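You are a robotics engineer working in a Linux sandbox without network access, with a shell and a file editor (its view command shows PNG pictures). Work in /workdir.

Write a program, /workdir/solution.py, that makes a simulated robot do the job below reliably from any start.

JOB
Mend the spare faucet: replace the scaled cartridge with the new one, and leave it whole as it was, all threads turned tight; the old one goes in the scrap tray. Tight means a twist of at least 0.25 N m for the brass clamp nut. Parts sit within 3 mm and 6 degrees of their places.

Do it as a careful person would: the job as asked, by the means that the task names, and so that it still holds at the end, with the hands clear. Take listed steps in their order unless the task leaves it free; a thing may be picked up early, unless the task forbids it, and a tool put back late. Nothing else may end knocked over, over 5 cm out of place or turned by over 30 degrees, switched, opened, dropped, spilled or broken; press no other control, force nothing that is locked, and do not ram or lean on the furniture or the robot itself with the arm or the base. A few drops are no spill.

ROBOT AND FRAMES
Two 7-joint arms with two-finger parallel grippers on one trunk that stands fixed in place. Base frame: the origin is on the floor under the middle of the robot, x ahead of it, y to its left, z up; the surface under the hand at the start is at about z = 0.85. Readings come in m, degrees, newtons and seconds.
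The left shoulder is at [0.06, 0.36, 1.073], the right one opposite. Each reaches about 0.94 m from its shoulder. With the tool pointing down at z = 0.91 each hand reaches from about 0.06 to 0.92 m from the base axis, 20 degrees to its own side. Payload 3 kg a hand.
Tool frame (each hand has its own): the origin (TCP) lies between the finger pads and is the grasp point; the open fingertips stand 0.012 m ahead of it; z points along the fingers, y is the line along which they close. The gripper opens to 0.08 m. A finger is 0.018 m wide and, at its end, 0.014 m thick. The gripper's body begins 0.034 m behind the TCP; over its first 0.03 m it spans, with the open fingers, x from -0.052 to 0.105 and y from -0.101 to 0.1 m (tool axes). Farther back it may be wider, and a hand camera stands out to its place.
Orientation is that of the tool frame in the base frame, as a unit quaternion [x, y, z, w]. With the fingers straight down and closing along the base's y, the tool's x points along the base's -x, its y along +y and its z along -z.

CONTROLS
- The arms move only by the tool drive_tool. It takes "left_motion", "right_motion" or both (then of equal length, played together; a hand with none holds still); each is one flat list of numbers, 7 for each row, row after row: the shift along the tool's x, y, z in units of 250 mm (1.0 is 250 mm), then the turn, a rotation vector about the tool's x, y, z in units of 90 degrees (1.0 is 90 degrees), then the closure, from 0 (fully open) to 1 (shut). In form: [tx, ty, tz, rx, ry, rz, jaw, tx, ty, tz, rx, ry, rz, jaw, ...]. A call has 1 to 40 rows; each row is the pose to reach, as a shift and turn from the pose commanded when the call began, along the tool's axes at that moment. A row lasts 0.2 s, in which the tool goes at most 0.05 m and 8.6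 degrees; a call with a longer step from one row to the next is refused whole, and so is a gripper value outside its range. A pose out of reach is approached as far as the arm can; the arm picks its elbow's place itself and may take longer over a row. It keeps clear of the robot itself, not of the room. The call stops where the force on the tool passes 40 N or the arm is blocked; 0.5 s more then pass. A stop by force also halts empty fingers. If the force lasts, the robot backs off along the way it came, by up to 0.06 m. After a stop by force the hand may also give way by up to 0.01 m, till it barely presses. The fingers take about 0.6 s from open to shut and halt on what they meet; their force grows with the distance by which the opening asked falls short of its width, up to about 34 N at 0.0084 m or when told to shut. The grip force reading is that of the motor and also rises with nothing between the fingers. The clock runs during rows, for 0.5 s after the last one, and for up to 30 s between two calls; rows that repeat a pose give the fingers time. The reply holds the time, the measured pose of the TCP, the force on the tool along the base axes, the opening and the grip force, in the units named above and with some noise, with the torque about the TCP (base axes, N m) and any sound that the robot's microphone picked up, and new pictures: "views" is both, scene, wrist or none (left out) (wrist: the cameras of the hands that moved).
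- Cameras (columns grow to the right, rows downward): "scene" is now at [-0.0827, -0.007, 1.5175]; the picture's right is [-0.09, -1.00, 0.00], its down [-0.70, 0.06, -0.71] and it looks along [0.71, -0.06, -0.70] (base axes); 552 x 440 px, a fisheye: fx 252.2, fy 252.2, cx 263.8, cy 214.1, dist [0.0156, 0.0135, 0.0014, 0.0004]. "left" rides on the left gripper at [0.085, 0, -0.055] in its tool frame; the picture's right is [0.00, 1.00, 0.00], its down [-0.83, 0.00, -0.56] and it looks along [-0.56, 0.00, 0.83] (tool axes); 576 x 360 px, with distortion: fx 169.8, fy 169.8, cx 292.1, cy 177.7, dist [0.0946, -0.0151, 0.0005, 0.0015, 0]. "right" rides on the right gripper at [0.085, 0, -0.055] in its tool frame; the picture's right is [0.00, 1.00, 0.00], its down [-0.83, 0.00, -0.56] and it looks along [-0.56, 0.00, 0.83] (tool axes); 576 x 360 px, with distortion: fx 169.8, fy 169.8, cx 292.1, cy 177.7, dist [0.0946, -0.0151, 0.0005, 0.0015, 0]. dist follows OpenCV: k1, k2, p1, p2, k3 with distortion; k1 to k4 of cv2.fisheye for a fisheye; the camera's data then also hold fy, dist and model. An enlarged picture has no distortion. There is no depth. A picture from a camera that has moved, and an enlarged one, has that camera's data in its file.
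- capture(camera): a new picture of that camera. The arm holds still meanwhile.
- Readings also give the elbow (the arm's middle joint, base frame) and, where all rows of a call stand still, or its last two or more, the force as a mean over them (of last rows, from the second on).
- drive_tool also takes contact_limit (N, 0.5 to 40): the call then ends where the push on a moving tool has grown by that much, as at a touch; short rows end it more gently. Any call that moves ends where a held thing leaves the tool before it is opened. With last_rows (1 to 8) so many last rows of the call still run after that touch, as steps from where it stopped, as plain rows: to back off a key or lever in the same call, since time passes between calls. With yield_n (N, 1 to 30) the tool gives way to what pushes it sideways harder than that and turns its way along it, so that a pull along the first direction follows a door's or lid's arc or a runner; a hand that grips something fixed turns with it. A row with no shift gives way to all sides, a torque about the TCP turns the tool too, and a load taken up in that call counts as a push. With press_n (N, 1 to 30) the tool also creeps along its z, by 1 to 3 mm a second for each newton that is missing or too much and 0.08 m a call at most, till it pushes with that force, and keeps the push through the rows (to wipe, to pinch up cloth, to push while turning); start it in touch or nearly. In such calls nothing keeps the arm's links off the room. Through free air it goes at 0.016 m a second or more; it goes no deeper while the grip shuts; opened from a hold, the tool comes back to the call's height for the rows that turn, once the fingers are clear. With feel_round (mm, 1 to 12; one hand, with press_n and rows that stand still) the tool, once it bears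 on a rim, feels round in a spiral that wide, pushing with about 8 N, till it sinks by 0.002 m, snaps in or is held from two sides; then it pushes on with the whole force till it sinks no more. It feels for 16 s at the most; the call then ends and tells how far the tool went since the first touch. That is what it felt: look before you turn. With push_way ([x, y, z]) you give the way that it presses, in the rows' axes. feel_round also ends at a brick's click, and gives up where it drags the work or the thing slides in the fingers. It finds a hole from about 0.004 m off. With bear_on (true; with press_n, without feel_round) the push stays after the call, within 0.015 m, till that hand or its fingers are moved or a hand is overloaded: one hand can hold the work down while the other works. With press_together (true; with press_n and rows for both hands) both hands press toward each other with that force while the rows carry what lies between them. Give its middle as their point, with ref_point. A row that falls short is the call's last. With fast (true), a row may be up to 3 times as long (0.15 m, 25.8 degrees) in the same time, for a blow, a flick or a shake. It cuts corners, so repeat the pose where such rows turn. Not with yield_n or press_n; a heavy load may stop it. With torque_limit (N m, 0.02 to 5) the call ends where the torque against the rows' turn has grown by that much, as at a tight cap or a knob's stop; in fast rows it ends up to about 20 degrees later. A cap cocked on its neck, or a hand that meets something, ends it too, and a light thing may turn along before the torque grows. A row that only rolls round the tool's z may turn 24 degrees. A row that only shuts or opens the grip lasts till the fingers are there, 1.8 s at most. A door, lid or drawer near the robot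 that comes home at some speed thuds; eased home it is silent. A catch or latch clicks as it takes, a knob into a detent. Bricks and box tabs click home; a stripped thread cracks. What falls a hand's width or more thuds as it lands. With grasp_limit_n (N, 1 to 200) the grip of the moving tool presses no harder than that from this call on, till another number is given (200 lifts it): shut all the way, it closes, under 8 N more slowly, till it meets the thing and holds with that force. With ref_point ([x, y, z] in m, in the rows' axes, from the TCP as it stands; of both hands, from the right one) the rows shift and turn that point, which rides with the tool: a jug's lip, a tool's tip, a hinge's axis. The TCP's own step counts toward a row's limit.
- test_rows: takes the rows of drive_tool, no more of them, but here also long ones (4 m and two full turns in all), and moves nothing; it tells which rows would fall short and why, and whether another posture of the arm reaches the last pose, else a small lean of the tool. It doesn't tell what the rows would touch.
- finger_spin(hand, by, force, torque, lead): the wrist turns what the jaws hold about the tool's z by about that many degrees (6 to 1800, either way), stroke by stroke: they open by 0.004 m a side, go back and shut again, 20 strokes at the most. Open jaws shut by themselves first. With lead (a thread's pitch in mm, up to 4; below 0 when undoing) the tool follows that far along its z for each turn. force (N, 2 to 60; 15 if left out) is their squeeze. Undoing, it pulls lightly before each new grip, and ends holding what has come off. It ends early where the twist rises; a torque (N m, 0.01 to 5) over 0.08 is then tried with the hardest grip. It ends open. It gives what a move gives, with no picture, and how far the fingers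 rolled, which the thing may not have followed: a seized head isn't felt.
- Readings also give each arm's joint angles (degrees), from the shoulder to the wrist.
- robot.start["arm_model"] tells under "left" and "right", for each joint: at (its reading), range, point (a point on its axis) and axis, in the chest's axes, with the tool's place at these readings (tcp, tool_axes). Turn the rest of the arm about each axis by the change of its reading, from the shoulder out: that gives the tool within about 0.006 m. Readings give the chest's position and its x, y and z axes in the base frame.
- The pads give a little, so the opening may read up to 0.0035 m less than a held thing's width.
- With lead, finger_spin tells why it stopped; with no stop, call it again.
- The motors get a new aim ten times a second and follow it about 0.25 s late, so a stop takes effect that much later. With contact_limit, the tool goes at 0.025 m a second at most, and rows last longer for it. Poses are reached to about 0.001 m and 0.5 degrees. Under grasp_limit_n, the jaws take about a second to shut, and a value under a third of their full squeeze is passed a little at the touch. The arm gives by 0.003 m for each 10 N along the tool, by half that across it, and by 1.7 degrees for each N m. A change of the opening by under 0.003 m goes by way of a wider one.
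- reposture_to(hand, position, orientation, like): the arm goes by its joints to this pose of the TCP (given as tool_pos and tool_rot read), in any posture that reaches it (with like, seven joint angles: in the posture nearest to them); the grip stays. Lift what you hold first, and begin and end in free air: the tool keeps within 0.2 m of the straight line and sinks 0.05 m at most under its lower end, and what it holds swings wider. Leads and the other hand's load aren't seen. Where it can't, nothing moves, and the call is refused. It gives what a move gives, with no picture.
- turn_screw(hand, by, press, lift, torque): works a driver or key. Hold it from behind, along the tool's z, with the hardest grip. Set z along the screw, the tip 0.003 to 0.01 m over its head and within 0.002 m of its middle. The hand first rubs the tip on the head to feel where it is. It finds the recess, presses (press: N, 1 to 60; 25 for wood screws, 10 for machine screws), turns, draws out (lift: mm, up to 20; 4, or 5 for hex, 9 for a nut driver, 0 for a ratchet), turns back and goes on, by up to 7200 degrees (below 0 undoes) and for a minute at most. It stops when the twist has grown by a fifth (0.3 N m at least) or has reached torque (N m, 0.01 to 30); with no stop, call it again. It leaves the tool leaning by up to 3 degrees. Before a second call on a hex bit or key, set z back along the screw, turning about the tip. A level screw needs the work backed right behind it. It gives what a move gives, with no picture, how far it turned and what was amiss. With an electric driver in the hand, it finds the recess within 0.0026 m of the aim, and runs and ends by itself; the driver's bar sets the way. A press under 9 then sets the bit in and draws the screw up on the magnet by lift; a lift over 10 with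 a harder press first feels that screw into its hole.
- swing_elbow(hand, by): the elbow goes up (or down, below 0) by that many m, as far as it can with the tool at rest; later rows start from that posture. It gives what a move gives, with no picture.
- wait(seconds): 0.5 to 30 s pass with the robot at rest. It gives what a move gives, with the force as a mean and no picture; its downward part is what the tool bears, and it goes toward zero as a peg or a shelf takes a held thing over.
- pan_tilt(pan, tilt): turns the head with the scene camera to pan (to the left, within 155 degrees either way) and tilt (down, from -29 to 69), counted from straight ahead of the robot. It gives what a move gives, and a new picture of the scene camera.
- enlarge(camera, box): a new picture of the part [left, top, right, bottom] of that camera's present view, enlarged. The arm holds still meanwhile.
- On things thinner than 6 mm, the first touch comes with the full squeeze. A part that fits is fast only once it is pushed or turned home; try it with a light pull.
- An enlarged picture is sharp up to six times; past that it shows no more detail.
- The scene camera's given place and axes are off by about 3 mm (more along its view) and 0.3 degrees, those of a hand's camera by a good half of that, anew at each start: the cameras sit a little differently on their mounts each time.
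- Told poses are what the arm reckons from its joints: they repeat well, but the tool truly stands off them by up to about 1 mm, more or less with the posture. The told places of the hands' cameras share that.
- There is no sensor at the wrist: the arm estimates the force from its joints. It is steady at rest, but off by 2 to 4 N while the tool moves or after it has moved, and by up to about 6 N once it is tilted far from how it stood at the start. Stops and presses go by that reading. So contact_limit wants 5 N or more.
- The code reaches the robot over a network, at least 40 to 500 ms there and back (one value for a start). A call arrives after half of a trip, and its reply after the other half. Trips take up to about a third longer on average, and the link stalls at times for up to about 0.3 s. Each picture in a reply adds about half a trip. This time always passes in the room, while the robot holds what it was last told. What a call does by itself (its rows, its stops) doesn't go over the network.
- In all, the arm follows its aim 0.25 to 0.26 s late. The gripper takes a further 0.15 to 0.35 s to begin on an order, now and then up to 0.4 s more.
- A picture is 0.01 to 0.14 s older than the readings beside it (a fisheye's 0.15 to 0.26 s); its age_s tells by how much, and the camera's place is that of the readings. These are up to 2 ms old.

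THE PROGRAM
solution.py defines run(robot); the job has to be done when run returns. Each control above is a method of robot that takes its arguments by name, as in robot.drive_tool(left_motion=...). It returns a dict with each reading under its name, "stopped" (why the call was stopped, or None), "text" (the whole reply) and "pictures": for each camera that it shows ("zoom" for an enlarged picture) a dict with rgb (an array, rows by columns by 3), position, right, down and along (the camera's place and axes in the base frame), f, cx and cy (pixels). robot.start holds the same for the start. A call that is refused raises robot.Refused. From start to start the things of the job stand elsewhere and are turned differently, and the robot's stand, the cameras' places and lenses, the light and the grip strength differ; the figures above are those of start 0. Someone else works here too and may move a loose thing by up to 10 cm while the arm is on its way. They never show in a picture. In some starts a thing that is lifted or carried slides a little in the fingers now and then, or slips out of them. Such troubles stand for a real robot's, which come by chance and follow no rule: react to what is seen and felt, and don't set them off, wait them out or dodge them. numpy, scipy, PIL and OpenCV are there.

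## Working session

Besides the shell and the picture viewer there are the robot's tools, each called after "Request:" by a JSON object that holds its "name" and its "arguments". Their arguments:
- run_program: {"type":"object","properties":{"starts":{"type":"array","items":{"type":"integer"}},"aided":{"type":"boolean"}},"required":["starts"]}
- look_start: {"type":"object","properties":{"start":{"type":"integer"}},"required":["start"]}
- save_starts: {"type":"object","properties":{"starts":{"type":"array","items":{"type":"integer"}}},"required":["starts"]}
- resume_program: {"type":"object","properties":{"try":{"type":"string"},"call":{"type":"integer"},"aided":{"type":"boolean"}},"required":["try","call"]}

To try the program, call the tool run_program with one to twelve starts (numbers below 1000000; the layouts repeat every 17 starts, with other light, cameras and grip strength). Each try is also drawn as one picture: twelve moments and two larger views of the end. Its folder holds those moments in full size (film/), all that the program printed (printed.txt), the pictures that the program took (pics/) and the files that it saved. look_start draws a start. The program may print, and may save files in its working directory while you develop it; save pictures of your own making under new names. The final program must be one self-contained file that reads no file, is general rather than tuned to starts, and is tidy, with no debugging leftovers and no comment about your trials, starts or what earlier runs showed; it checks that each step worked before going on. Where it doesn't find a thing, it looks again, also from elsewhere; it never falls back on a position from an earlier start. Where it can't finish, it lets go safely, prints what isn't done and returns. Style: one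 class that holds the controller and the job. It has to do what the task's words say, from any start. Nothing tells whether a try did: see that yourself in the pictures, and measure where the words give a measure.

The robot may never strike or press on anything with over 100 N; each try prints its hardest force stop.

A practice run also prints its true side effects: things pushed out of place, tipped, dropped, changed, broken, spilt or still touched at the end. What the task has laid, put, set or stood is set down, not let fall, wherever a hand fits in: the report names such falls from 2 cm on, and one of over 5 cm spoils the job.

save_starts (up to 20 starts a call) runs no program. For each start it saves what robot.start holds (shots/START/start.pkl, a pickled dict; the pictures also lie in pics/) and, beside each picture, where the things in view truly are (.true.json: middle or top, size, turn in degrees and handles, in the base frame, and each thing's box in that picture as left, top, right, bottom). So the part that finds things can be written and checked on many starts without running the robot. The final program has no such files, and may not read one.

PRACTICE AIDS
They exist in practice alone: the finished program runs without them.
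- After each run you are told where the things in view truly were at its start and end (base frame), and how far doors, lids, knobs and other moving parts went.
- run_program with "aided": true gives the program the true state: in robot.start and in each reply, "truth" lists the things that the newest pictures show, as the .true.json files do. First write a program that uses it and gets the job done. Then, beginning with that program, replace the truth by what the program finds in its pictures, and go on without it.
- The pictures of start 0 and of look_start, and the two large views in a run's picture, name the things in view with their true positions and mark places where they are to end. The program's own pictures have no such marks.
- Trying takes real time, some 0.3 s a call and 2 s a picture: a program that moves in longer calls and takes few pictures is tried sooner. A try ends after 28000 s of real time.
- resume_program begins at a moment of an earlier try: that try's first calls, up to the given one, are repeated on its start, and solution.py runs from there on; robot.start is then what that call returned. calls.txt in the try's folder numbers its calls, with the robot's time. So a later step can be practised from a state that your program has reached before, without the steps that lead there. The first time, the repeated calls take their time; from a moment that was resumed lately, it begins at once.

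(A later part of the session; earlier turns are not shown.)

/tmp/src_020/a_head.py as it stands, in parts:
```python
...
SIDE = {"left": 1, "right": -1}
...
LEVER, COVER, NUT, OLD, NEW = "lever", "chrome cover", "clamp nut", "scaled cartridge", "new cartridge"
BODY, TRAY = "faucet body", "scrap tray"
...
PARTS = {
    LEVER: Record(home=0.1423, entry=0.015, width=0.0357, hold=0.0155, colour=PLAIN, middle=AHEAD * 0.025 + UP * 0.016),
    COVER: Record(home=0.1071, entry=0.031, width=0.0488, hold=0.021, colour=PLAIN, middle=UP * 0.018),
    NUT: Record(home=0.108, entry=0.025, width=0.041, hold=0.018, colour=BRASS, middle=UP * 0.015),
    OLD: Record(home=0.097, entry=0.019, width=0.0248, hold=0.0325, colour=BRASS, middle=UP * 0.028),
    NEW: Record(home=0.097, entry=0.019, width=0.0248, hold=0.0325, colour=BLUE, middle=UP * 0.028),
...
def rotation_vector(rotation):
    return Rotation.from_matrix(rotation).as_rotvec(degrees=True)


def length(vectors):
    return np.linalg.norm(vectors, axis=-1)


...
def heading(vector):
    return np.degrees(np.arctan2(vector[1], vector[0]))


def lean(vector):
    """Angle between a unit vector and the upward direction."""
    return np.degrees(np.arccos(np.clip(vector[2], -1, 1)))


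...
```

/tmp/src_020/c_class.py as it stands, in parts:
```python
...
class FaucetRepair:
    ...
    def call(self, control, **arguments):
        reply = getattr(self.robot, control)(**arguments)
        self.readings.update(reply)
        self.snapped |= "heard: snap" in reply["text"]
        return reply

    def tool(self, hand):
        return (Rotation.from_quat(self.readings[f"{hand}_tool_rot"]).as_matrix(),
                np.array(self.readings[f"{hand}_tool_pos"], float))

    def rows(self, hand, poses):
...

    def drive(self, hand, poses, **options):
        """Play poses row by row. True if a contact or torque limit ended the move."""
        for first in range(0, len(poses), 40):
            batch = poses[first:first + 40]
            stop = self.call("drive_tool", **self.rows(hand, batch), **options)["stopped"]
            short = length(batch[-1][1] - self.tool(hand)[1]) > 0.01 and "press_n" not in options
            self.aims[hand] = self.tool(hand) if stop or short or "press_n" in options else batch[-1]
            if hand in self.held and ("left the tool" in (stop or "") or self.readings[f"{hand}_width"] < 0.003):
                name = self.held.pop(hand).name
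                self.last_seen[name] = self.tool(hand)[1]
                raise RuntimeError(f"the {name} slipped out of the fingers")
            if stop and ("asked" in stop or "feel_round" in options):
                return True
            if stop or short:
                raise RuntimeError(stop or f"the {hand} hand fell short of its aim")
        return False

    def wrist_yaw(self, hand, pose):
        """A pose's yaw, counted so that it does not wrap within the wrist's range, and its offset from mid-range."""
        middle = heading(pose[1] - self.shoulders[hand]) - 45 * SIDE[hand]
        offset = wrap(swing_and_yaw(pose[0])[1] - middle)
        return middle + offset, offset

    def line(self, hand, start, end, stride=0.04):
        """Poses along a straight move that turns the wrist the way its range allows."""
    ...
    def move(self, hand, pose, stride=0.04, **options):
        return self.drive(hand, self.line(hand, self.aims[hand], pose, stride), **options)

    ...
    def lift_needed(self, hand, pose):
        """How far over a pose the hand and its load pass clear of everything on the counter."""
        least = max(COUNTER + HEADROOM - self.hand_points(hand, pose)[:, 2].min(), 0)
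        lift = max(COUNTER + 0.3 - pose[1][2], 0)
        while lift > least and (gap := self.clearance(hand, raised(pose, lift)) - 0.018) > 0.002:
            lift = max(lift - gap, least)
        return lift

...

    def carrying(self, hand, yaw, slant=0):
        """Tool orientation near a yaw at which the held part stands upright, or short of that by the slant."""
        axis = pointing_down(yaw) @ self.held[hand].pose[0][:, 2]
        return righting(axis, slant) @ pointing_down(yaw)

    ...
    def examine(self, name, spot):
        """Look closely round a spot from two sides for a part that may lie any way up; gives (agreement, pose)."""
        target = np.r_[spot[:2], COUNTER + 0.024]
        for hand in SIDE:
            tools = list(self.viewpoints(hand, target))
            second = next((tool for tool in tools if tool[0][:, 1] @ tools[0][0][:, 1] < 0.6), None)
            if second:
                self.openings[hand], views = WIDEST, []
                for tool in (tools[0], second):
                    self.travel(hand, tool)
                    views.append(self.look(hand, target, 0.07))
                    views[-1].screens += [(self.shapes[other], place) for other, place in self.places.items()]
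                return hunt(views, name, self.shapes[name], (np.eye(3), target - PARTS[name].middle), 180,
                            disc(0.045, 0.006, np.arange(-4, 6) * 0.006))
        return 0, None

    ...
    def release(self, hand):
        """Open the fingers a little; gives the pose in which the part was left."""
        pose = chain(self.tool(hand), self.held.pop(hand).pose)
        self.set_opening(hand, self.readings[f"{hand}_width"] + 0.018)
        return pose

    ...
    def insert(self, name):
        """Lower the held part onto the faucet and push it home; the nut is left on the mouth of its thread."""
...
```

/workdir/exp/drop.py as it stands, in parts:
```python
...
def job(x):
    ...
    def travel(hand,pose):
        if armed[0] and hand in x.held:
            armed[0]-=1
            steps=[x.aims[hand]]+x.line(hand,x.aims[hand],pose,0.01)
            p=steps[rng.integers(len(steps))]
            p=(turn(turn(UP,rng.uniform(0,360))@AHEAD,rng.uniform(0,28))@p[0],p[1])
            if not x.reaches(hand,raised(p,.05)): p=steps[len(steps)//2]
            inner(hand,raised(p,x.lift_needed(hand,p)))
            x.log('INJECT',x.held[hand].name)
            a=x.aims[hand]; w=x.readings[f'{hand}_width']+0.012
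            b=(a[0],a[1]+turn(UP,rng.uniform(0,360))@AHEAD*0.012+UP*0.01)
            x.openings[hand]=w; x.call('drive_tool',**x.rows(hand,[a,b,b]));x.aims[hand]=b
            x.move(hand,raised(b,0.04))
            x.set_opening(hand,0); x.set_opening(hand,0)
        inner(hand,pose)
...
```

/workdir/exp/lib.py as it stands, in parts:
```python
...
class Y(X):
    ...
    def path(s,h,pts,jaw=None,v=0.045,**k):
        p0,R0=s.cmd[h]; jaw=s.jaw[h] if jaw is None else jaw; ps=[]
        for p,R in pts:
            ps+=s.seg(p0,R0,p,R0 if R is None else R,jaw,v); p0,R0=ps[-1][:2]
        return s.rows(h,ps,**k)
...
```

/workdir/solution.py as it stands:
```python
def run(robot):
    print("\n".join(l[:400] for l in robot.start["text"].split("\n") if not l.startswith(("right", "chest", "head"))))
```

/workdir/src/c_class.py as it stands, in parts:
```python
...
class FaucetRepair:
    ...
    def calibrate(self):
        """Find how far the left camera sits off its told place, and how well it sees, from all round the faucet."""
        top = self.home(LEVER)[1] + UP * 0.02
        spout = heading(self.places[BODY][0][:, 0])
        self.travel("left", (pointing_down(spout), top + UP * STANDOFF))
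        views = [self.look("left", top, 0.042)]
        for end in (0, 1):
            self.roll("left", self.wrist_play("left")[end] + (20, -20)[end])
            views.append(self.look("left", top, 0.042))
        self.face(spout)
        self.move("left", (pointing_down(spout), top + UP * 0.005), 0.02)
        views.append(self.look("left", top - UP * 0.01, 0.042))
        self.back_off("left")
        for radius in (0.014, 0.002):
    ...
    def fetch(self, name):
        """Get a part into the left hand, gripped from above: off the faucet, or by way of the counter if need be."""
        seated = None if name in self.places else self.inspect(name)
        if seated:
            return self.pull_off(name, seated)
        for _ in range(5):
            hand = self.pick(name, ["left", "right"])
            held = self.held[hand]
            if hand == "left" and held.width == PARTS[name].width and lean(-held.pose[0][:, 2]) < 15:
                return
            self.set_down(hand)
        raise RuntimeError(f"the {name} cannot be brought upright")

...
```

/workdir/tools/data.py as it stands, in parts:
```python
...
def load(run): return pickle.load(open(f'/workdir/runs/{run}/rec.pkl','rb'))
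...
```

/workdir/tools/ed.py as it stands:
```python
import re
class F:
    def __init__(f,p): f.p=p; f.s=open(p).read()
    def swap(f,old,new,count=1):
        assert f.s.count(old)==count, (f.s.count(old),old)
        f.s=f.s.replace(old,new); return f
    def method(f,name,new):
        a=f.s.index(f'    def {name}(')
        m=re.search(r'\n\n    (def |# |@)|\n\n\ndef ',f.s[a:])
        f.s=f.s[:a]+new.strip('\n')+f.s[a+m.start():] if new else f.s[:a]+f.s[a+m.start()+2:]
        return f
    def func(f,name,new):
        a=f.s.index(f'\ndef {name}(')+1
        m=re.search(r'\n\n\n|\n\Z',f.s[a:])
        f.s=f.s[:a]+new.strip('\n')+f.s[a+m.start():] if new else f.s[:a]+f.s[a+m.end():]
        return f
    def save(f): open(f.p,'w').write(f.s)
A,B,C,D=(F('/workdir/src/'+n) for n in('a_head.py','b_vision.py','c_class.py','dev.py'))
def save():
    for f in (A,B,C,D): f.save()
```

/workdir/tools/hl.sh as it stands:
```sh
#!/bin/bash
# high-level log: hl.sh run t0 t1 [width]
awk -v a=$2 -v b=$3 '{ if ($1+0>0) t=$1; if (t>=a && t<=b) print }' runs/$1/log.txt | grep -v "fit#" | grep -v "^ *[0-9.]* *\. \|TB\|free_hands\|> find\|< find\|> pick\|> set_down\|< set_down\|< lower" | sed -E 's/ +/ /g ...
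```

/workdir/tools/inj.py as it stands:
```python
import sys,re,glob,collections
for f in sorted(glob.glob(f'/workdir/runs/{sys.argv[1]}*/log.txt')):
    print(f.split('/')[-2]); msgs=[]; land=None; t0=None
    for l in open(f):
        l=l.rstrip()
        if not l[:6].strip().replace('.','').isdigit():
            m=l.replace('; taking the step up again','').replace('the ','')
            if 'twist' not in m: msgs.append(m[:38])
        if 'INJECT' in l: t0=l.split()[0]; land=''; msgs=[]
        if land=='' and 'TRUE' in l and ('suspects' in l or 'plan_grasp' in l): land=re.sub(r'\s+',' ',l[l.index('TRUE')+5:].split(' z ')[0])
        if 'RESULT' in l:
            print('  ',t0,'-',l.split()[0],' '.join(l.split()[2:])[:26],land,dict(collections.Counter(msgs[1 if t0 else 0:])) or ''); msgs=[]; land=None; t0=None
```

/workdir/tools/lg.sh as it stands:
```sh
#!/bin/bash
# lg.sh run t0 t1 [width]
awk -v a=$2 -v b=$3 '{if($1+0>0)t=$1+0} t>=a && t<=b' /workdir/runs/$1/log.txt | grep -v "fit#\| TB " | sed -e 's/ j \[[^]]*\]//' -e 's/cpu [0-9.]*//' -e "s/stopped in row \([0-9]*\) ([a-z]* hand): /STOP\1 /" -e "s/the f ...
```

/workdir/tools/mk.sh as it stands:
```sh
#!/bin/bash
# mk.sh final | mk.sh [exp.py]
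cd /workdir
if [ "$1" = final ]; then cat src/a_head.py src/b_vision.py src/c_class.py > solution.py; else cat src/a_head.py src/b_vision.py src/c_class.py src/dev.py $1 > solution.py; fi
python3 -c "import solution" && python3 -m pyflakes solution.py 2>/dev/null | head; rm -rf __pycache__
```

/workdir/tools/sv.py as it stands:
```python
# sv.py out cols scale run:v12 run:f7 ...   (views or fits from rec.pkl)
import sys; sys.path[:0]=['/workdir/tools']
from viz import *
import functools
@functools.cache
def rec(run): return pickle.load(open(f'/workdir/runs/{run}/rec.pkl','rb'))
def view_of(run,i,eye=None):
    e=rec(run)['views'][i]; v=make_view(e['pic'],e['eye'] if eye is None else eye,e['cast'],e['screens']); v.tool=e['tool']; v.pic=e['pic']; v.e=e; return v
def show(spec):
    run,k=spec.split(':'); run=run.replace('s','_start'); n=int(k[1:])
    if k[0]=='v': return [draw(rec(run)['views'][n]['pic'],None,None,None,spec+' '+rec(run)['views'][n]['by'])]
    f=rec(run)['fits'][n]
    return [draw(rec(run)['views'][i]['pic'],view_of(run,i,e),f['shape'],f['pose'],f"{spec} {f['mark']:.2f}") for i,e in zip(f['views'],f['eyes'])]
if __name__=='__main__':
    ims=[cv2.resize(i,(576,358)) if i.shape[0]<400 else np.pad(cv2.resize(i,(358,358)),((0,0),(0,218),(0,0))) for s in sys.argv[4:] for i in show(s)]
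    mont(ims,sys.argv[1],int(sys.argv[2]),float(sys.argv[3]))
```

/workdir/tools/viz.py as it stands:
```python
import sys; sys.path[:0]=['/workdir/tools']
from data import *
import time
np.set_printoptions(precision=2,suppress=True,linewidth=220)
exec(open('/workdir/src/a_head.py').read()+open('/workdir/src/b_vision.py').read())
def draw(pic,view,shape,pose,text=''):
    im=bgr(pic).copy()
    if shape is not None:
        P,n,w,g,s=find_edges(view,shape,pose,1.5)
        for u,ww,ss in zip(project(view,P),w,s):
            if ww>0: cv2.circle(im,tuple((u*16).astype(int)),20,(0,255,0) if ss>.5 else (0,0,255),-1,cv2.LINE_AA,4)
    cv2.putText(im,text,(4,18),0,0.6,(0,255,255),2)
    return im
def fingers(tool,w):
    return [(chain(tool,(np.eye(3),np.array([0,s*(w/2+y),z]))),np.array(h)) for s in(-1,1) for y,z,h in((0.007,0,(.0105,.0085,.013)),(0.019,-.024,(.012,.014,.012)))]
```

```bash
cd /workdir; tools/mk.sh; for r in 021_start108 021_start113; do n=$(grep -n "< screw_down" runs/$r/log.txt | head -1 | cut -d: -f1); sed -n "$((n-9)),$((n+8))p" runs/$r/log.txt | sed -e 's/ j \[[^]]*\]//' -e 's/  */ /g' | cut -c1-125 | grep -v "^[0-9. ]*[<>]"; done; grep -h -m1 "torque_limit.*stopped" runs/021_start108/log.txt | sed 's/.*stopped/stopped/'; python3 - <<'E'
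import json,numpy as np
for n in (259,261,273,283):
    j=json.load(open(f'/workdir/runs/020_start108/pics/{n}_zoom.json')); print(n,np.round(j['position'],4),round(np.degrees(np.arctan2(j['along'][1],j['along'][0])),1))
E
```

```text
 370.0 . 211 drive l 1 [683. 180. 976.2] y-174.0 t0.1 F [1.6, 0.3, -1.9] Tz 0.01 w 0.0581 0.1 
 372.9 . 212 drive l 11 [683.2 180.2 975.7] y78.4 t0.4 F [1.1, -0.3, -1.5] Tz -0.01 w 0.0581 0.0 
 373.8 . 213 drive l 1 [683.4 179.9 976.9] y77.8 t0.4 F [2.9, 0.3, -3.6] Tz 0.12 w 0.0581 0.1 
 375.6 . 214 drive l 1 [683. 180. 976.8] y77.8 t0.3 F [0.2, 1.5, -1.5] Tz 0.03 w 0.0408 30.1 
 377.5 . 215 drive l 12 {'torque_limit': 0.3} [683. 180. 976.3] y-14.3 t0.1 F [1.6, 3.1, 0.0] Tz 0.0 w 0.0398 27.1 stopped in
 378.4 . 216 drive l 1 [682.9 180. 976.3] y-17.1 t0.1 F [2.8, -0.1, -2.5] Tz 0.56 w 0.0398 27.1 
 379.6 . 217 drive l 1 [682.9 180.1 976.2] y-17.9 t0.1 F [0.9, 1.0, -1.6] Tz 0.1 w 0.0578 0.2 
The clamp nut took a twist of 0.55 N m.
 381.1 . 218 drive l 4 [ 682.7 180.4 1046.2] y-17.9 t0.1 F [-0.1, 2.3, -0.8] Tz -0.05 w 0.0578 0.1 
 384.2 . 219 drive l 10 [ 683.3 180.1 1056. ] y-78.1 t0.0 F [0.5, 0.4, -0.8] Tz -0.1 w 0.0799 0.1 
 386.2 . 221 drive l 5 [ 683.4 180.6 1055.6] y22.5 t0.2 F [-0.4, 0.5, 0.6] Tz 0.06 w 0.0799 0.2 
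 388.2 . 223 drive l 5 [ 683.2 180.3 1055.8] y-78.2 t0.2 F [-0.7, 0.6, -0.6] Tz 0.04 w 0.0799 0.1 
 388.2 fit#49 v[53, 54] 0.42 [682.8 180.3 850. ] lean 0.0@0 x@-78.2
 388.2 fit#50 v[53, 54] 0.85 [682.7 180.4 850. ] lean 0.0@0 x@-78.2
 388.2 fit#51 v[53, 54] 0.89 [682.7 180.5 958. ] lean 0.2@-133 x@-78.2
 353.5 . 210 drive l 1 [766.2 257.6 975.8] y-163.6 t0.2 F [1.8, -0.7, -1.2] Tz 0.05 w 0.059 0.1 
 356.3 . 211 drive l 11 [766.3 257.6 975.6] y84.3 t0.2 F [0.5, -0.3, 0.5] Tz 0.11 w 0.059 0.1 
 357.1 . 212 drive l 1 [766.3 257.6 977.1] y84.2 t0.3 F [0.8, -0.4, 0.9] Tz 0.0 w 0.059 0.0 
 358.6 . 213 drive l 1 [765.6 257.9 977.1] y84.2 t0.1 F [1.9, -0.2, 0.5] Tz 0.04 w 0.0405 30.7 
 360.6 . 214 drive l 12 {'torque_limit': 0.3} [766. 257.6 976.3] y-21.0 t0.1 F [2.0, -0.9, 1.6] Tz -0.18 w 0.0405 31.0 stoppe
 361.3 . 215 drive l 1 [765.8 257.7 976.3] y-23.4 t0.0 F [0.8, -3.6, 1.4] Tz 0.8 w 0.0408 31.5 
 362.5 . 216 drive l 1 [765.5 258.9 976.2] y-24.5 t0.0 F [1.4, -0.7, 0.2] Tz 0.15 w 0.0587 0.2 
The clamp nut took a twist of 0.75 N m.
 363.8 . 217 drive l 4 [ 765.4 258.2 1046.5] y-24.4 t0.0 F [-0.7, -0.9, -1.6] Tz 0.12 w 0.0587 0.0 
 366.8 . 218 drive l 10 [ 765.3 258.7 1056. ] y-83.7 t0.1 F [0.0, 0.2, 1.1] Tz 0.11 w 0.0798 0.1 
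 368.4 . 220 drive l 5 [ 765.6 258.3 1055.8] y16.9 t0.2 F [1.4, -0.9, 1.9] Tz 0.1 w 0.0798 0.0 
 370.1 . 222 drive l 5 [ 765.1 258.2 1056.3] y-84.1 t0.3 F [0.7, 0.6, 0.2] Tz 0.1 w 0.0798 0.0 
 370.1 fit#49 v[53, 54] 0.41 [765.3 258. 850. ] lean 0.0@0 x@-84.1
 370.1 fit#50 v[53, 54] 0.73 [765.3 258. 850. ] lean 0.0@0 x@-84.1
 370.1 fit#51 v[53, 54] 0.73 [765.1 258.3 958.4] lean 0.2@-25 x@-84.1
stopped in row 7 (left hand): the torque grew by the amount asked; the commanded pose is now the measured one
259 [0.6576 0.2616 1.1103] -71.5
261 [0.61   0.1408 1.1108] 28.1
273 [0.6644 0.2615 1.1138] -77.7
283 [0.664  0.2619 1.1134] -78.0
```

```bash
cd /workdir; python3 - <<'E'
import sys; sys.path.insert(0,'tools')
from ed import *
C.method('drive','''
    def drive(self, hand, poses, **options):
        """Play poses row by row. True if a contact or torque limit ended the move."""
        for first in range(0, len(poses), 40):
            batch = poses[first:first + 40]
            stop = self.call("drive_tool", **self.rows(hand, batch), **options)["stopped"]
            rotation, position = self.tool(hand)
            short = length(batch[-1][1] - position) > 0.01
            if stop or short or "press_n" in options:
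                self.aims[hand] = rotation, position
            elif length(rotation_vector(batch[-1][0].T @ rotation)) > 2:
                self.aims[hand] = rotation, batch[-1][1]
            else:
                self.aims[hand] = batch[-1]
            if hand in self.held and ("left the tool" in (stop or "") or self.readings[f"{hand}_width"] < 0.003):
                name = self.held.pop(hand).name
                self.last_seen[name] = position
                raise RuntimeError(f"the {name} slipped out of the fingers")
            if "press_n" in options or "asked" in (stop or ""):
                return True
            if stop or short:
                raise RuntimeError(stop or f"the {hand} hand fell short of its aim")
        return False
''')
C.swap("""        for hand in SIDE:
            if self.lift_needed(hand, self.aims[hand]) > 0.02:
""","""        for hand in SIDE:
            if hand in self.held and self.held[hand].name in self.mounted:
                self.release(hand)
            if self.lift_needed(hand, self.aims[hand]) > 0.02:
""")
C.swap("""    def carrying(self, hand, yaw, slant=0):""",'''    def backwards(self, hand):
        """Whether the hand holds the lever with its handle toward the camera."""
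        return self.held[hand].name == LEVER and self.held[hand].pose[0][0, 0] > 0.8

    def carrying(self, hand, yaw, slant=0):''')
save()
E
grep -n "held.*pose\[0\]\[0, 0\]\|present = self.wrist_yaw" src/c_class.py; grep -h "< in_hand" -A1 runs/019_*/log.txt | grep -B1 "< pick lever" | grep in_hand | awk '{print $(NF-3),$(NF-2)}' | awk -F'[@ ]' '$1<20{print $1,$4}' | tr '\n' ';'
```

```text
277:        return self.held[hand].name == LEVER and self.held[hand].pose[0][0, 0] > 0.8
294:        present = self.wrist_yaw(hand, self.aims[hand])[0]
706:            yaw = spout + 180 * (name == LEVER and self.held["left"].pose[0][0, 0] > 0)
0.8 0.0;1.7 -0.4;1.0 -0.7;1.3 1.8;7.0 -113.0;0.0 -1.2;0.0 -0.6;0.6 1.9;8.6 -159.7;4.9 15.7;5.7 0.5;1.0 -149.8;0.9 0.0;5.8 0.1;0.0 0.3;0.8 -1.4;0.0 0.7;1.6 0.3;1.4 -0.0;1.0 1.5;0.3 1.1;0.0 0.3;
```

```bash
cd /workdir; python3 - <<'E'
import sys; sys.path.insert(0,'tools')
from ed import *
C.swap("self.held[hand].pose[0][0, 0] > 0.8","self.held[hand].pose[0][0, 0] > 0")
C.swap("        present = self.wrist_yaw(hand, self.aims[hand])[0]\n        yaws = sorted(range(-240, 241, 20), key=lambda yaw: abs(yaw - present))[:18]",
       "        wanted = self.wrist_yaw(hand, self.aims[hand])[0] + 180 * self.backwards(hand)\n        yaws = sorted(range(-240, 241, 20), key=lambda yaw: abs(yaw - wanted))[:18]")
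C.method('backwards','''
    def backwards(self, hand):
        """Whether the hand holds the lever upright, but with its handle toward the camera."""
        rotation = self.held[hand].pose[0]
        return self.held[hand].name == LEVER and rotation[0, 0] > 0 and lean(-rotation[:, 2]) < 30
''')
C.swap("""            if hand == "left" and held.width == PARTS[name].width and lean(-held.pose[0][:, 2]) < 15:
                return
""","""            square = held.width == PARTS[name].width and lean(-held.pose[0][:, 2]) < 15
            if hand == "left" and square and not self.backwards(hand):
                return
""")
C.swap("""            spout = heading(self.places[BODY][0][:, 0])
            yaw = spout + 180 * (name == LEVER and self.held["left"].pose[0][0, 0] > 0)
""","""            yaw = heading(self.places[BODY][0][:, 0])
""")
C.swap("        for _ in range(5):\n            hand = self.pick","        for _ in range(6):\n            hand = self.pick")
save()
E
sed -i 's/rng.uniform(0,28)/rng.uniform(0,20)/' exp/drop.py; tools/mk.sh exp/drop.py
```

```text
(no output)
```

Request:
{"name": "run_program", "arguments": {"starts": [25,26,27,19,22,24,29,30], "aided": true}}

```text
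start 25: the program ran to its end; ended at 1620 s after 784 calls; force stops 0; side effects: none; picture: runs/024_start25/film.png
truly, at the start (base frame, m): faucet body middle [0.582, 0.009, 0.907], turned -64.0 degrees; cartridge middle [0.332, -0.032, 0.88], turned -152.0 degrees; chrome cover middle [0.566, 0.042, 0.975], turned -64.0 degrees; faucet lever middle [0.58, 0.014, 1.009], turned -64.0 degrees; spare scrap top [0.62, -0.24, 0.854], turned -90.0 degrees; side plate middle [0.425, -0.28, 0.86], turned -90.0 degrees; scrap tray middle [0.62, -0.24, 0.865], turned -90.0 degrees; spares pad middle [0.39, 0.13, 0.853], turned -90.0 degrees
truly, at the end (base frame, m): faucet body middle [0.581, 0.009, 0.907], turned -65.0 degrees; cartridge middle [0.422, 0.048, 0.862], turned -145.0 degrees; chrome cover middle [0.565, 0.042, 0.975], turned 48.0 degrees; faucet lever middle [0.578, 0.014, 1.009], turned -65.0 degrees; scaled cartridge middle [0.615, -0.238, 0.867], turned -90.0 degrees; spare scrap top [0.62, -0.24, 0.854], turned -90.0 degrees; side plate middle [0.421, -0.282, 0.86], turned -93.0 degrees; dish rack middle [0.54, -0.68, 0.913], turned -90.0 degrees; scrap tray middle [0.62, -0.24, 0.865], turned -90.0 degrees
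['new cartridge: given up']

start 26: the program ran to its end; ended at 1346 s after 594 calls; force stops 0; side effects: spare scrap was pushed out of place; picture: runs/024_start26/film.png
truly, at the start (base frame, m): faucet body middle [0.594, 0.049, 0.907], turned -115.0 degrees; cartridge middle [0.318, 0.189, 0.886], turned 43.0 degrees; chrome cover middle [0.61, 0.082, 0.975], turned -115.0 degrees; faucet lever middle [0.596, 0.054, 1.009], turned -115.0 degrees; spare scrap top [0.62, -0.19, 0.854], turned -90.0 degrees; faucet leaflet middle [0.834, -0.087, 0.983], turned -86.0 degrees; scrap tray middle [0.62, -0.19, 0.865], turned -90.0 degrees; spares pad middle [0.368, 0.186, 0.853], turned -88.0 degrees
truly, at the end (base frame, m): faucet body middle [0.594, 0.049, 0.907], turned -115.0 degrees; chrome cover middle [0.609, 0.082, 0.975], turned -85.0 degrees; faucet lever middle [0.596, 0.054, 1.009], turned -116.0 degrees; scaled cartridge middle [0.619, -0.189, 0.866], turned -75.0 degrees; spare scrap top [0.624, -0.228, 0.854], turned -3.0 degrees; dish rack middle [0.54, -0.63, 0.913], turned -90.0 degrees; side plate middle [0.425, -0.23, 0.86], turned -90.0 degrees; scrap tray middle [0.624, -0.228, 0.865], turned -3.0 degrees
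[]

start 27: the program ran to its end; ended at 2938 s after 1187 calls; force stops 0; side effects: spare nut on the floor; picture: runs/024_start27/film.png
truly, at the start (base frame, m): faucet body middle [0.738, -0.005, 0.907], turned -63.0 degrees; cartridge middle [0.623, 0.22, 0.88], turned 57.0 degrees; chrome cover middle [0.721, 0.027, 0.975], turned -63.0 degrees; faucet lever middle [0.735, -0.001, 1.009], turned -63.0 degrees; spare scrap top [0.77, -0.24, 0.854], turned -90.0 degrees; side plate middle [0.575, -0.28, 0.86], turned -90.0 degrees; scrap tray middle [0.77, -0.24, 0.865], turned -90.0 degrees; spares pad middle [0.54, 0.13, 0.853], turned -90.0 degrees
truly, at the end (base frame, m): faucet body middle [0.737, -0.005, 0.907], turned -63.0 degrees; cartridge middle [0.721, 0.028, 0.977], turned 95.0 degrees; chrome cover middle [0.721, 0.027, 0.975], turned -88.0 degrees; faucet lever middle [0.735, -0.001, 1.009], turned -63.0 degrees; scaled cartridge middle [0.757, -0.235, 0.867], turned -23.0 degrees; spare scrap top [0.77, -0.24, 0.854], turned -90.0 degrees; side plate middle [0.574, -0.282, 0.86], turned -91.0 degrees
['clamp nut: given up', 'clamp nut: given up']

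start 19: the program ran to its end; ended at 1035 s after 548 calls; force stops 0; side effects: none; picture: runs/024_start19/film.png
truly, at the start (base frame, m): faucet body middle [0.616, 0.058, 0.907], turned -105.0 degrees; cartridge middle [0.472, -0.066, 0.88], turned -41.0 degrees; chrome cover middle [0.626, 0.093, 0.975], turned -105.0 degrees; faucet lever middle [0.618, 0.063, 1.009], turned -105.0 degrees; spare scrap top [0.67, -0.24, 0.854], turned -90.0 degrees; scrap tray middle [0.67, -0.24, 0.865], turned -90.0 degrees; side plate middle [0.475, -0.28, 0.86], turned -90.0 degrees; faucet leaflet middle [0.898, -0.106, 0.983], turned -85.0 degrees; spares pad middle [0.44, 0.13, 0.853], turned -90.0 degrees
truly, at the end (base frame, m): faucet body middle [0.613, 0.061, 0.907], turned -103.0 degrees; cartridge middle [0.622, 0.096, 0.977], turned 148.0 degrees; chrome cover middle [0.622, 0.097, 0.975], turned -28.0 degrees; faucet lever middle [0.614, 0.067, 1.009], turned -105.0 degrees; scaled cartridge middle [0.67, -0.241, 0.867], turned 50.0 degrees; spare scrap top [0.67, -0.24, 0.854], turned -90.0 degrees; side plate middle [0.475, -0.28, 0.86], turned -90.0 degrees; dish rack middle [0.59, -0.68, 0.913], turned -90.0 degrees
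[]

start 22: the program ran to its end; ended at 1204 s after 585 calls; force stops 0; side effects: none; picture: runs/024_start22/film.png
truly, at the start (base frame, m): faucet body middle [0.734, 0.068, 0.907], turned -77.0 degrees; cartridge middle [0.587, -0.084, 0.88], turned 96.0 degrees; chrome cover middle [0.725, 0.103, 0.975], turned -77.0 degrees; faucet lever middle [0.732, 0.073, 1.009], turned -77.0 degrees; spare scrap top [0.77, -0.24, 0.854], turned -90.0 degrees; side plate middle [0.575, -0.28, 0.86], turned -90.0 degrees; scrap tray middle [0.77, -0.24, 0.865], turned -90.0 degrees; spares pad middle [0.54, 0.13, 0.853], turned -90.0 degrees
truly, at the end (base frame, m): faucet body middle [0.734, 0.07, 0.907], turned -79.0 degrees; cartridge middle [0.727, 0.106, 0.977], turned -36.0 degrees; chrome cover middle [0.727, 0.105, 0.975], turned -139.0 degrees; faucet lever middle [0.733, 0.075, 1.009], turned -78.0 degrees; scaled cartridge middle [0.772, -0.24, 0.866], turned 71.0 degrees; spare scrap top [0.77, -0.24, 0.854], turned -90.0 degrees; side plate middle [0.575, -0.28, 0.86], turned -90.0 degrees
[]

start 24: the program ran to its end; ended at 1891 s after 809 calls; force stops 0; side effects: none; picture: runs/024_start24/film.png
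truly, at the start (base frame, m): faucet body middle [0.623, 0.135, 0.907], turned -107.0 degrees; cartridge middle [0.385, 0.148, 0.886], turned -13.0 degrees; chrome cover middle [0.634, 0.17, 0.975], turned -107.0 degrees; faucet lever middle [0.625, 0.14, 1.009], turned -107.0 degrees; spare scrap top [0.67, -0.14, 0.854], turned -90.0 degrees; scrap tray middle [0.67, -0.14, 0.865], turned -90.0 degrees; side plate middle [0.475, -0.18, 0.86], turned -90.0 degrees; faucet leaflet middle [0.868, 0.037, 0.983], turned -83.0 degrees; spares pad middle [0.436, 0.151, 0.853], turned -84.0 degrees
truly, at the end (base frame, m): faucet body middle [0.627, 0.129, 0.907], turned -109.0 degrees; cartridge middle [0.577, 0.295, 0.862], turned -166.0 degrees; chrome cover middle [0.639, 0.163, 0.975], turned -35.0 degrees; faucet lever middle [0.629, 0.134, 1.009], turned -109.0 degrees; scaled cartridge middle [0.672, -0.142, 0.884], turned 173.0 degrees; spare scrap top [0.67, -0.14, 0.854], turned -90.0 degrees; dish rack middle [0.59, -0.58, 0.913], turned -90.0 degrees; side plate middle [0.475, -0.18, 0.86], turned -90.0 degrees
['new cartridge: given up']

start 29: the program ran to its end; ended at 1800 s after 765 calls; force stops 1, the hardest at 40 N; side effects: spare worn was dropped, not set down; picture: runs/024_start29/film.png
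truly, at the start (base frame, m): faucet body middle [0.568, 0.166, 0.907], turned -91.0 degrees; cartridge middle [0.426, 0.197, 0.886], turned -169.0 degrees; chrome cover middle [0.568, 0.203, 0.975], turned -91.0 degrees; faucet lever middle [0.568, 0.172, 1.009], turned -91.0 degrees; spare scrap top [0.62, -0.09, 0.854], turned -90.0 degrees; side plate middle [0.425, -0.13, 0.86], turned -90.0 degrees; scrap tray middle [0.62, -0.09, 0.865], turned -90.0 degrees
truly, at the end (base frame, m): faucet body middle [0.565, 0.168, 0.907], turned -91.0 degrees; cartridge middle [0.565, 0.205, 0.977], turned 121.0 degrees; chrome cover middle [0.566, 0.205, 0.975], turned -83.0 degrees; faucet lever middle [0.565, 0.173, 1.009], turned -91.0 degrees; scaled cartridge middle [0.729, 0.204, 0.863], turned 5.0 degrees; spare scrap top [0.62, -0.09, 0.854], turned -90.0 degrees; dish rack middle [0.54, -0.53, 0.913], turned -90.0 degrees
['scaled cartridge: given up']

start 30: the program ran to its end; ended at 1685 s after 840 calls; force stops 0; side effects: none; picture: runs/024_start30/film.png
truly, at the start (base frame, m): faucet body middle [0.672, 0.083, 0.907], turned -93.0 degrees; cartridge middle [0.419, 0.01, 0.88], turned -131.0 degrees; chrome cover middle [0.674, 0.119, 0.975], turned -93.0 degrees; faucet lever middle [0.673, 0.088, 1.009], turned -93.0 degrees; spare scrap top [0.67, -0.24, 0.854], turned -90.0 degrees; scrap tray middle [0.67, -0.24, 0.865], turned -90.0 degrees; spares pad middle [0.44, 0.13, 0.853], turned -90.0 degrees; side plate middle [0.475, -0.28, 0.86], turned -90.0 degrees
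truly, at the end (base frame, m): faucet body middle [0.673, 0.082, 0.907], turned -96.0 degrees; cartridge middle [0.641, 0.577, 0.847], turned -97.0 degrees; brass clamp nut middle [0.676, 0.119, 0.972], turned -29.0 degrees; chrome cover middle [0.878, 0.31, 0.86], turned 149.0 degrees; faucet lever middle [0.673, 0.088, 1.009], turned -96.0 degrees; scaled cartridge middle [0.687, -0.243, 0.866], turned -70.0 degrees; spare scrap top [0.67, -0.24, 0.854], turned -90.0 degrees; side plate middle [0.475, -0.28, 0.86], turned -90.0 degrees; dish rack middle [0.59, -0.68, 0.913], turned -90.0 degrees
['new cartridge: given up', 'chrome cover: given up']
```

```bash
cd /workdir; python3 tools/inj.py 024 | grep -v " ok [a-z ]* [0-9]* \[[^]]*\] tilt [0-9]* yaw [-0-9.]* $" | cut -c1-210
```

```text
024_start19
   396.9 - 445.1 ok clamp nut 107  
024_start22
   209.3 - 327.9 ok chrome cover 140 [619. 122. 874.] tilt 90 yaw -85.0 {'chrome cover is no longer where it was': 1}
   625.9 - 803.1 ok new cartridge 201 [ 652. -105. 863.] tilt 90 yaw 72.0 {'new cartridge is no longer where it wa': 1}
   818.0 - 919.5 ok clamp nut 116  
024_start24
   358.8 - 562.4 ok scaled cartridge 222 [619. 73. 907.] tilt 4 yaw -69.0 {'scaled cartridge is caught on somethin': 1, 'no hand can get at scaled cartridge': 2}
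   580.4 - 1011.0 FAIL new cartridge given u [575. 269. 874.] tilt 63 yaw -83.0 {'fingers did not close on new cartridge': 1, 'new cartridge is nowhere to be seen': 3}
   1372.1 - 1886.0 ok lever 528 [444. 301. 864.] tilt 90 yaw -140.0 {'lever is no longer where it was': 1, 'fingers met something on their way in': 1}
024_start25
   622.1 - 861.5 ok scaled cartridge 261 [ 511. -188. 863.] tilt 90 yaw -141.0 {'fingers met something on their way in': 3}
   880.7 - 1009.3 FAIL new cartridge given u [450. 53. 863.] tilt 90 yaw -143.0 {'fingers met something on their way in': 1, 'new cartridge is no longer where it wa': 3}
   1394.9 - 1615.0 ok lever 289 [479. 46. 874.] tilt 24 yaw 83.0 {'fingers met something on their way in': 1}
024_start26
024_start27
   95.0 - 724.6 ok lever 654 [ 583. -101. 864.] tilt 90 yaw -28.0 {'fingers met something on their way in': 2, 'fingers did not close on lever': 1}
   746.0 - 891.7 ok chrome cover 167 [627. 114. 874.] tilt 90 yaw 23.0 {'fingers met something on their way in': 1}
   961.4 - 1322.4 FAIL clamp nut given up [-1445. -1220. 21.] tilt 90 yaw -16.0 {'clamp nut is nowhere to be seen': 4}
   None - 2038.5 FAIL clamp nut given up None {'clamp nut is nowhere to be seen': 5}
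   2057.6 - 2252.3 ok chrome cover 214 [589. 215. 870.] tilt 172 yaw -89.0 {'chrome cover is no longer where it was': 1}
   2332.5 - 2931.9 ok lever 680 [624. -71. 863.] tilt 176 yaw -45.0 {'lever cannot be brought upright': 1}
024_start29
   535.0 - 706.5 FAIL scaled cartridge give [729. 204. 863.] tilt 90 yaw 5.0 {'fingers met something on their way in': 4}
   723.4 - 946.7 ok new cartridge 240 [484. 228. 863.] tilt 90 yaw -14.0 {'stopped in row 10 (left hand): force o': 1}
   1261.2 - 1795.0 ok lever 552 [422. 247. 863.] tilt 174 yaw 153.0 {'fingers met something on their way in': 1}
024_start30
   380.6 - 560.9 ok clamp nut 240 [519. 209. 864.] tilt 180 yaw -172.0 {'fingers met something on their way in': 1}
   681.1 - 996.2 FAIL new cartridge given u [556. 79. 870.] tilt 73 yaw 74.0 {'no hand can get at new cartridge': 4}
   1015.1 - 1195.1 ok clamp nut 199 [552. 372. 858.] tilt 93 yaw -170.0 {'clamp nut is no longer where it was': 1}
   1239.7 - 1571.4 FAIL chrome cover given up [878. 310. 860.] tilt 90 yaw 149.0 {'chrome cover is no longer where it was': 3}
```

```bash
cd /workdir; F='> exam\|> put\|> insp\|< insp\|hunt#\|> scrap\|> take'; tools/hl.sh 024_start25 880 960 135 | grep -v "$F"; tools/lg.sh 024_start25 905 925 130 | grep " drive" | tail -5; echo; tools/hl.sh 024_start24 580 720 135 | grep -v "$F" | head -16
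```

```text
 880.7 INJECT new cartridge
the new slipped out of the fingers; taking the step up again
 898.1 < suspects new ([452. 44. 850.], [332. -36. 850.], [452. 96. 850.], [644. -36. 850.]) TRUE [450. 53. 863.] tilt 90 yaw -143.0
 904.6 < examine new (0.6023, [466.3 28.5 867.4] lean 102.7@120 x@37.0) TRUE [450. 53. 863.] tilt 90 yaw -143.0
 904.6 < plan_grasp new cost=221.6 hand=left tool=[442.2 69.7 863.4] lean 175.0@-60 x@120.4 opening=0.0217 width=0.0097 TRUE [450. 53. 
 912.1 < confirm new True TRUE [450. 53. 863.] tilt 90 yaw -143.0
the fingers met something on their way in; taking the step up again
 933.5 < suspects new ([452. 44. 850.], [332. -36. 850.], [640. -32. 850.], [664. -76. 850.]) TRUE [451. 53. 862.] tilt 90 yaw -144.0
 940.0 < examine new (0.595, [466.8 27.3 867.4] lean 102.6@119 x@35.6) TRUE [451. 53. 862.] tilt 90 yaw -144.0
 940.0 < plan_grasp new cost=280.4 hand=left tool=[452.6 52.9 862.7] lean 180.0@0 x@28.9 opening=0.08 width=None TRUE [451. 53. 862.] t
 949.2 < confirm new False TRUE [451. 53. 862.] tilt 90 yaw -144.0
the new is no longer where it was; taking the step up again
 915.4 . 450 drive l 1 [438.3 67.2 902.8] y-51.1 t5.1 F [1.1, 1.0, -0.7] Tz 0.01 w 0.0215 0.1 
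 918.1 . 451 drive l 10 {cl: 8} [440.2 65.4 868.8] y-51.1 t5.0 F [0.5, 2.4, 1.3] Tz 0.07 w 0.0215 0.4 STOP10 touch
 920.0 . 452 drive l 6 [437. 69.5 939.1] y-51.1 t5.1 F [0.4, 0.9, 0.5] Tz -0.01 w 0.0215 0.1 
 923.0 . 453 drive l 8 [ 566.3 41.9 1059.2] y-63.3 t0.1 F [-0.5, 1.5, 0.5] Tz 0.05 w 0.0799 0.1 
 924.9 . 455 drive l 5 [ 566. 41.9 1059.3] y-164.0 t0.1 F [-0.2, 1.4, 0.1] Tz 0.05 w 0.0799 0.1 

 580.4 INJECT new cartridge
 582.0 MOVED brass nut [0.573, 0.302, 0.864] 0 -> [0.576, 0.306, 0.864] 0
the new slipped out of the fingers; taking the step up again
 598.4 < suspects new ([392. 148. 850.], [580. 256. 850.], [688. 132. 850.], [ 724. -140. 850.]) TRUE [575. 269. 874.] tilt 63 yaw -83.
 605.0 < examine new (0, [374.5 170.7 881.8] lean 141.2@76 x@-5.4) TRUE [575. 269. 874.] tilt 63 yaw -83.0
 613.2 < examine new (0.6601, [551.8 284.2 860.5] lean 64.9@-31 x@25.3) TRUE [575. 269. 874.] tilt 63 yaw -83.0
 613.2 < plan_grasp new cost=311.3 hand=left tool=[590. 261.5 881.2] lean 170.0@134 x@134.4 opening=0.05167 width=None TRUE [575. 269. 
 621.1 < confirm new True TRUE [575. 269. 874.] tilt 63 yaw -83.0
 626.5 MOVED faucet body [0.625, 0.135, 0.907] 0 -> [0.628, 0.128, 0.907] 0
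 626.5 MOVED [0.575, 0.269, 0.874] 63 -> [0.575, 0.294, 0.863] 90
 626.5 MOVED brass nut [0.576, 0.306, 0.864] 0 -> [0.592, 0.344, 0.864] 0
the fingers did not close on the new cartridge; taking the step up again
 645.5 < suspects new ([600. 356. 850.], [392. 148. 850.], [688. 136. 850.], [664. 28. 850.]) TRUE [575. 294. 863.] tilt 90 yaw -166.0
 652.8 < examine new (0.1285, [566.2 306.2 841.9] lean 47.6@39 x@-13.6) TRUE [575. 294. 863.] tilt 90 yaw -166.0
 661.3 < examine new (0, [376.6 159.9 892.4] lean 135.0@91 x@0.7) TRUE [575. 294. 863.] tilt 90 yaw -166.0
 677.5 < examine new (0, [678.3 138.4 925. ] lean 127.4@157 x@123.1) TRUE [575. 294. 863.] tilt 90 yaw -166.0
```

```bash
cd /workdir; a=$(awk '$1=="904.6" && /hunt#/' runs/024_start25/log.txt | grep -o "hunt#[0-9]*" | tr -dc 0-9); b=$(awk '$1=="912.1" && /fit#/' runs/024_start25/log.txt | grep -o "fit#[0-9]*"| tr -dc 0-9); c=$(awk '$1=="652.8" && /hunt#/' runs/024_start24/log.txt); echo $a $b $c | cut -c1-80; v=$(echo $c | sed -E 's/.* v\[([0-9]+).*/\1/'); python3 tools/sv.py v/a.png 3 0.85 024s25:f$a 024s25:f$b 024s24:v$((v-2)) 024s24:v$((v-1)) 024s24:v$v
```

```text
121 122 652.8 hunt#91 v[101, 102] 0.13 [566.2 306.2 841.9] lean 47.6@39 x@-13.6
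```

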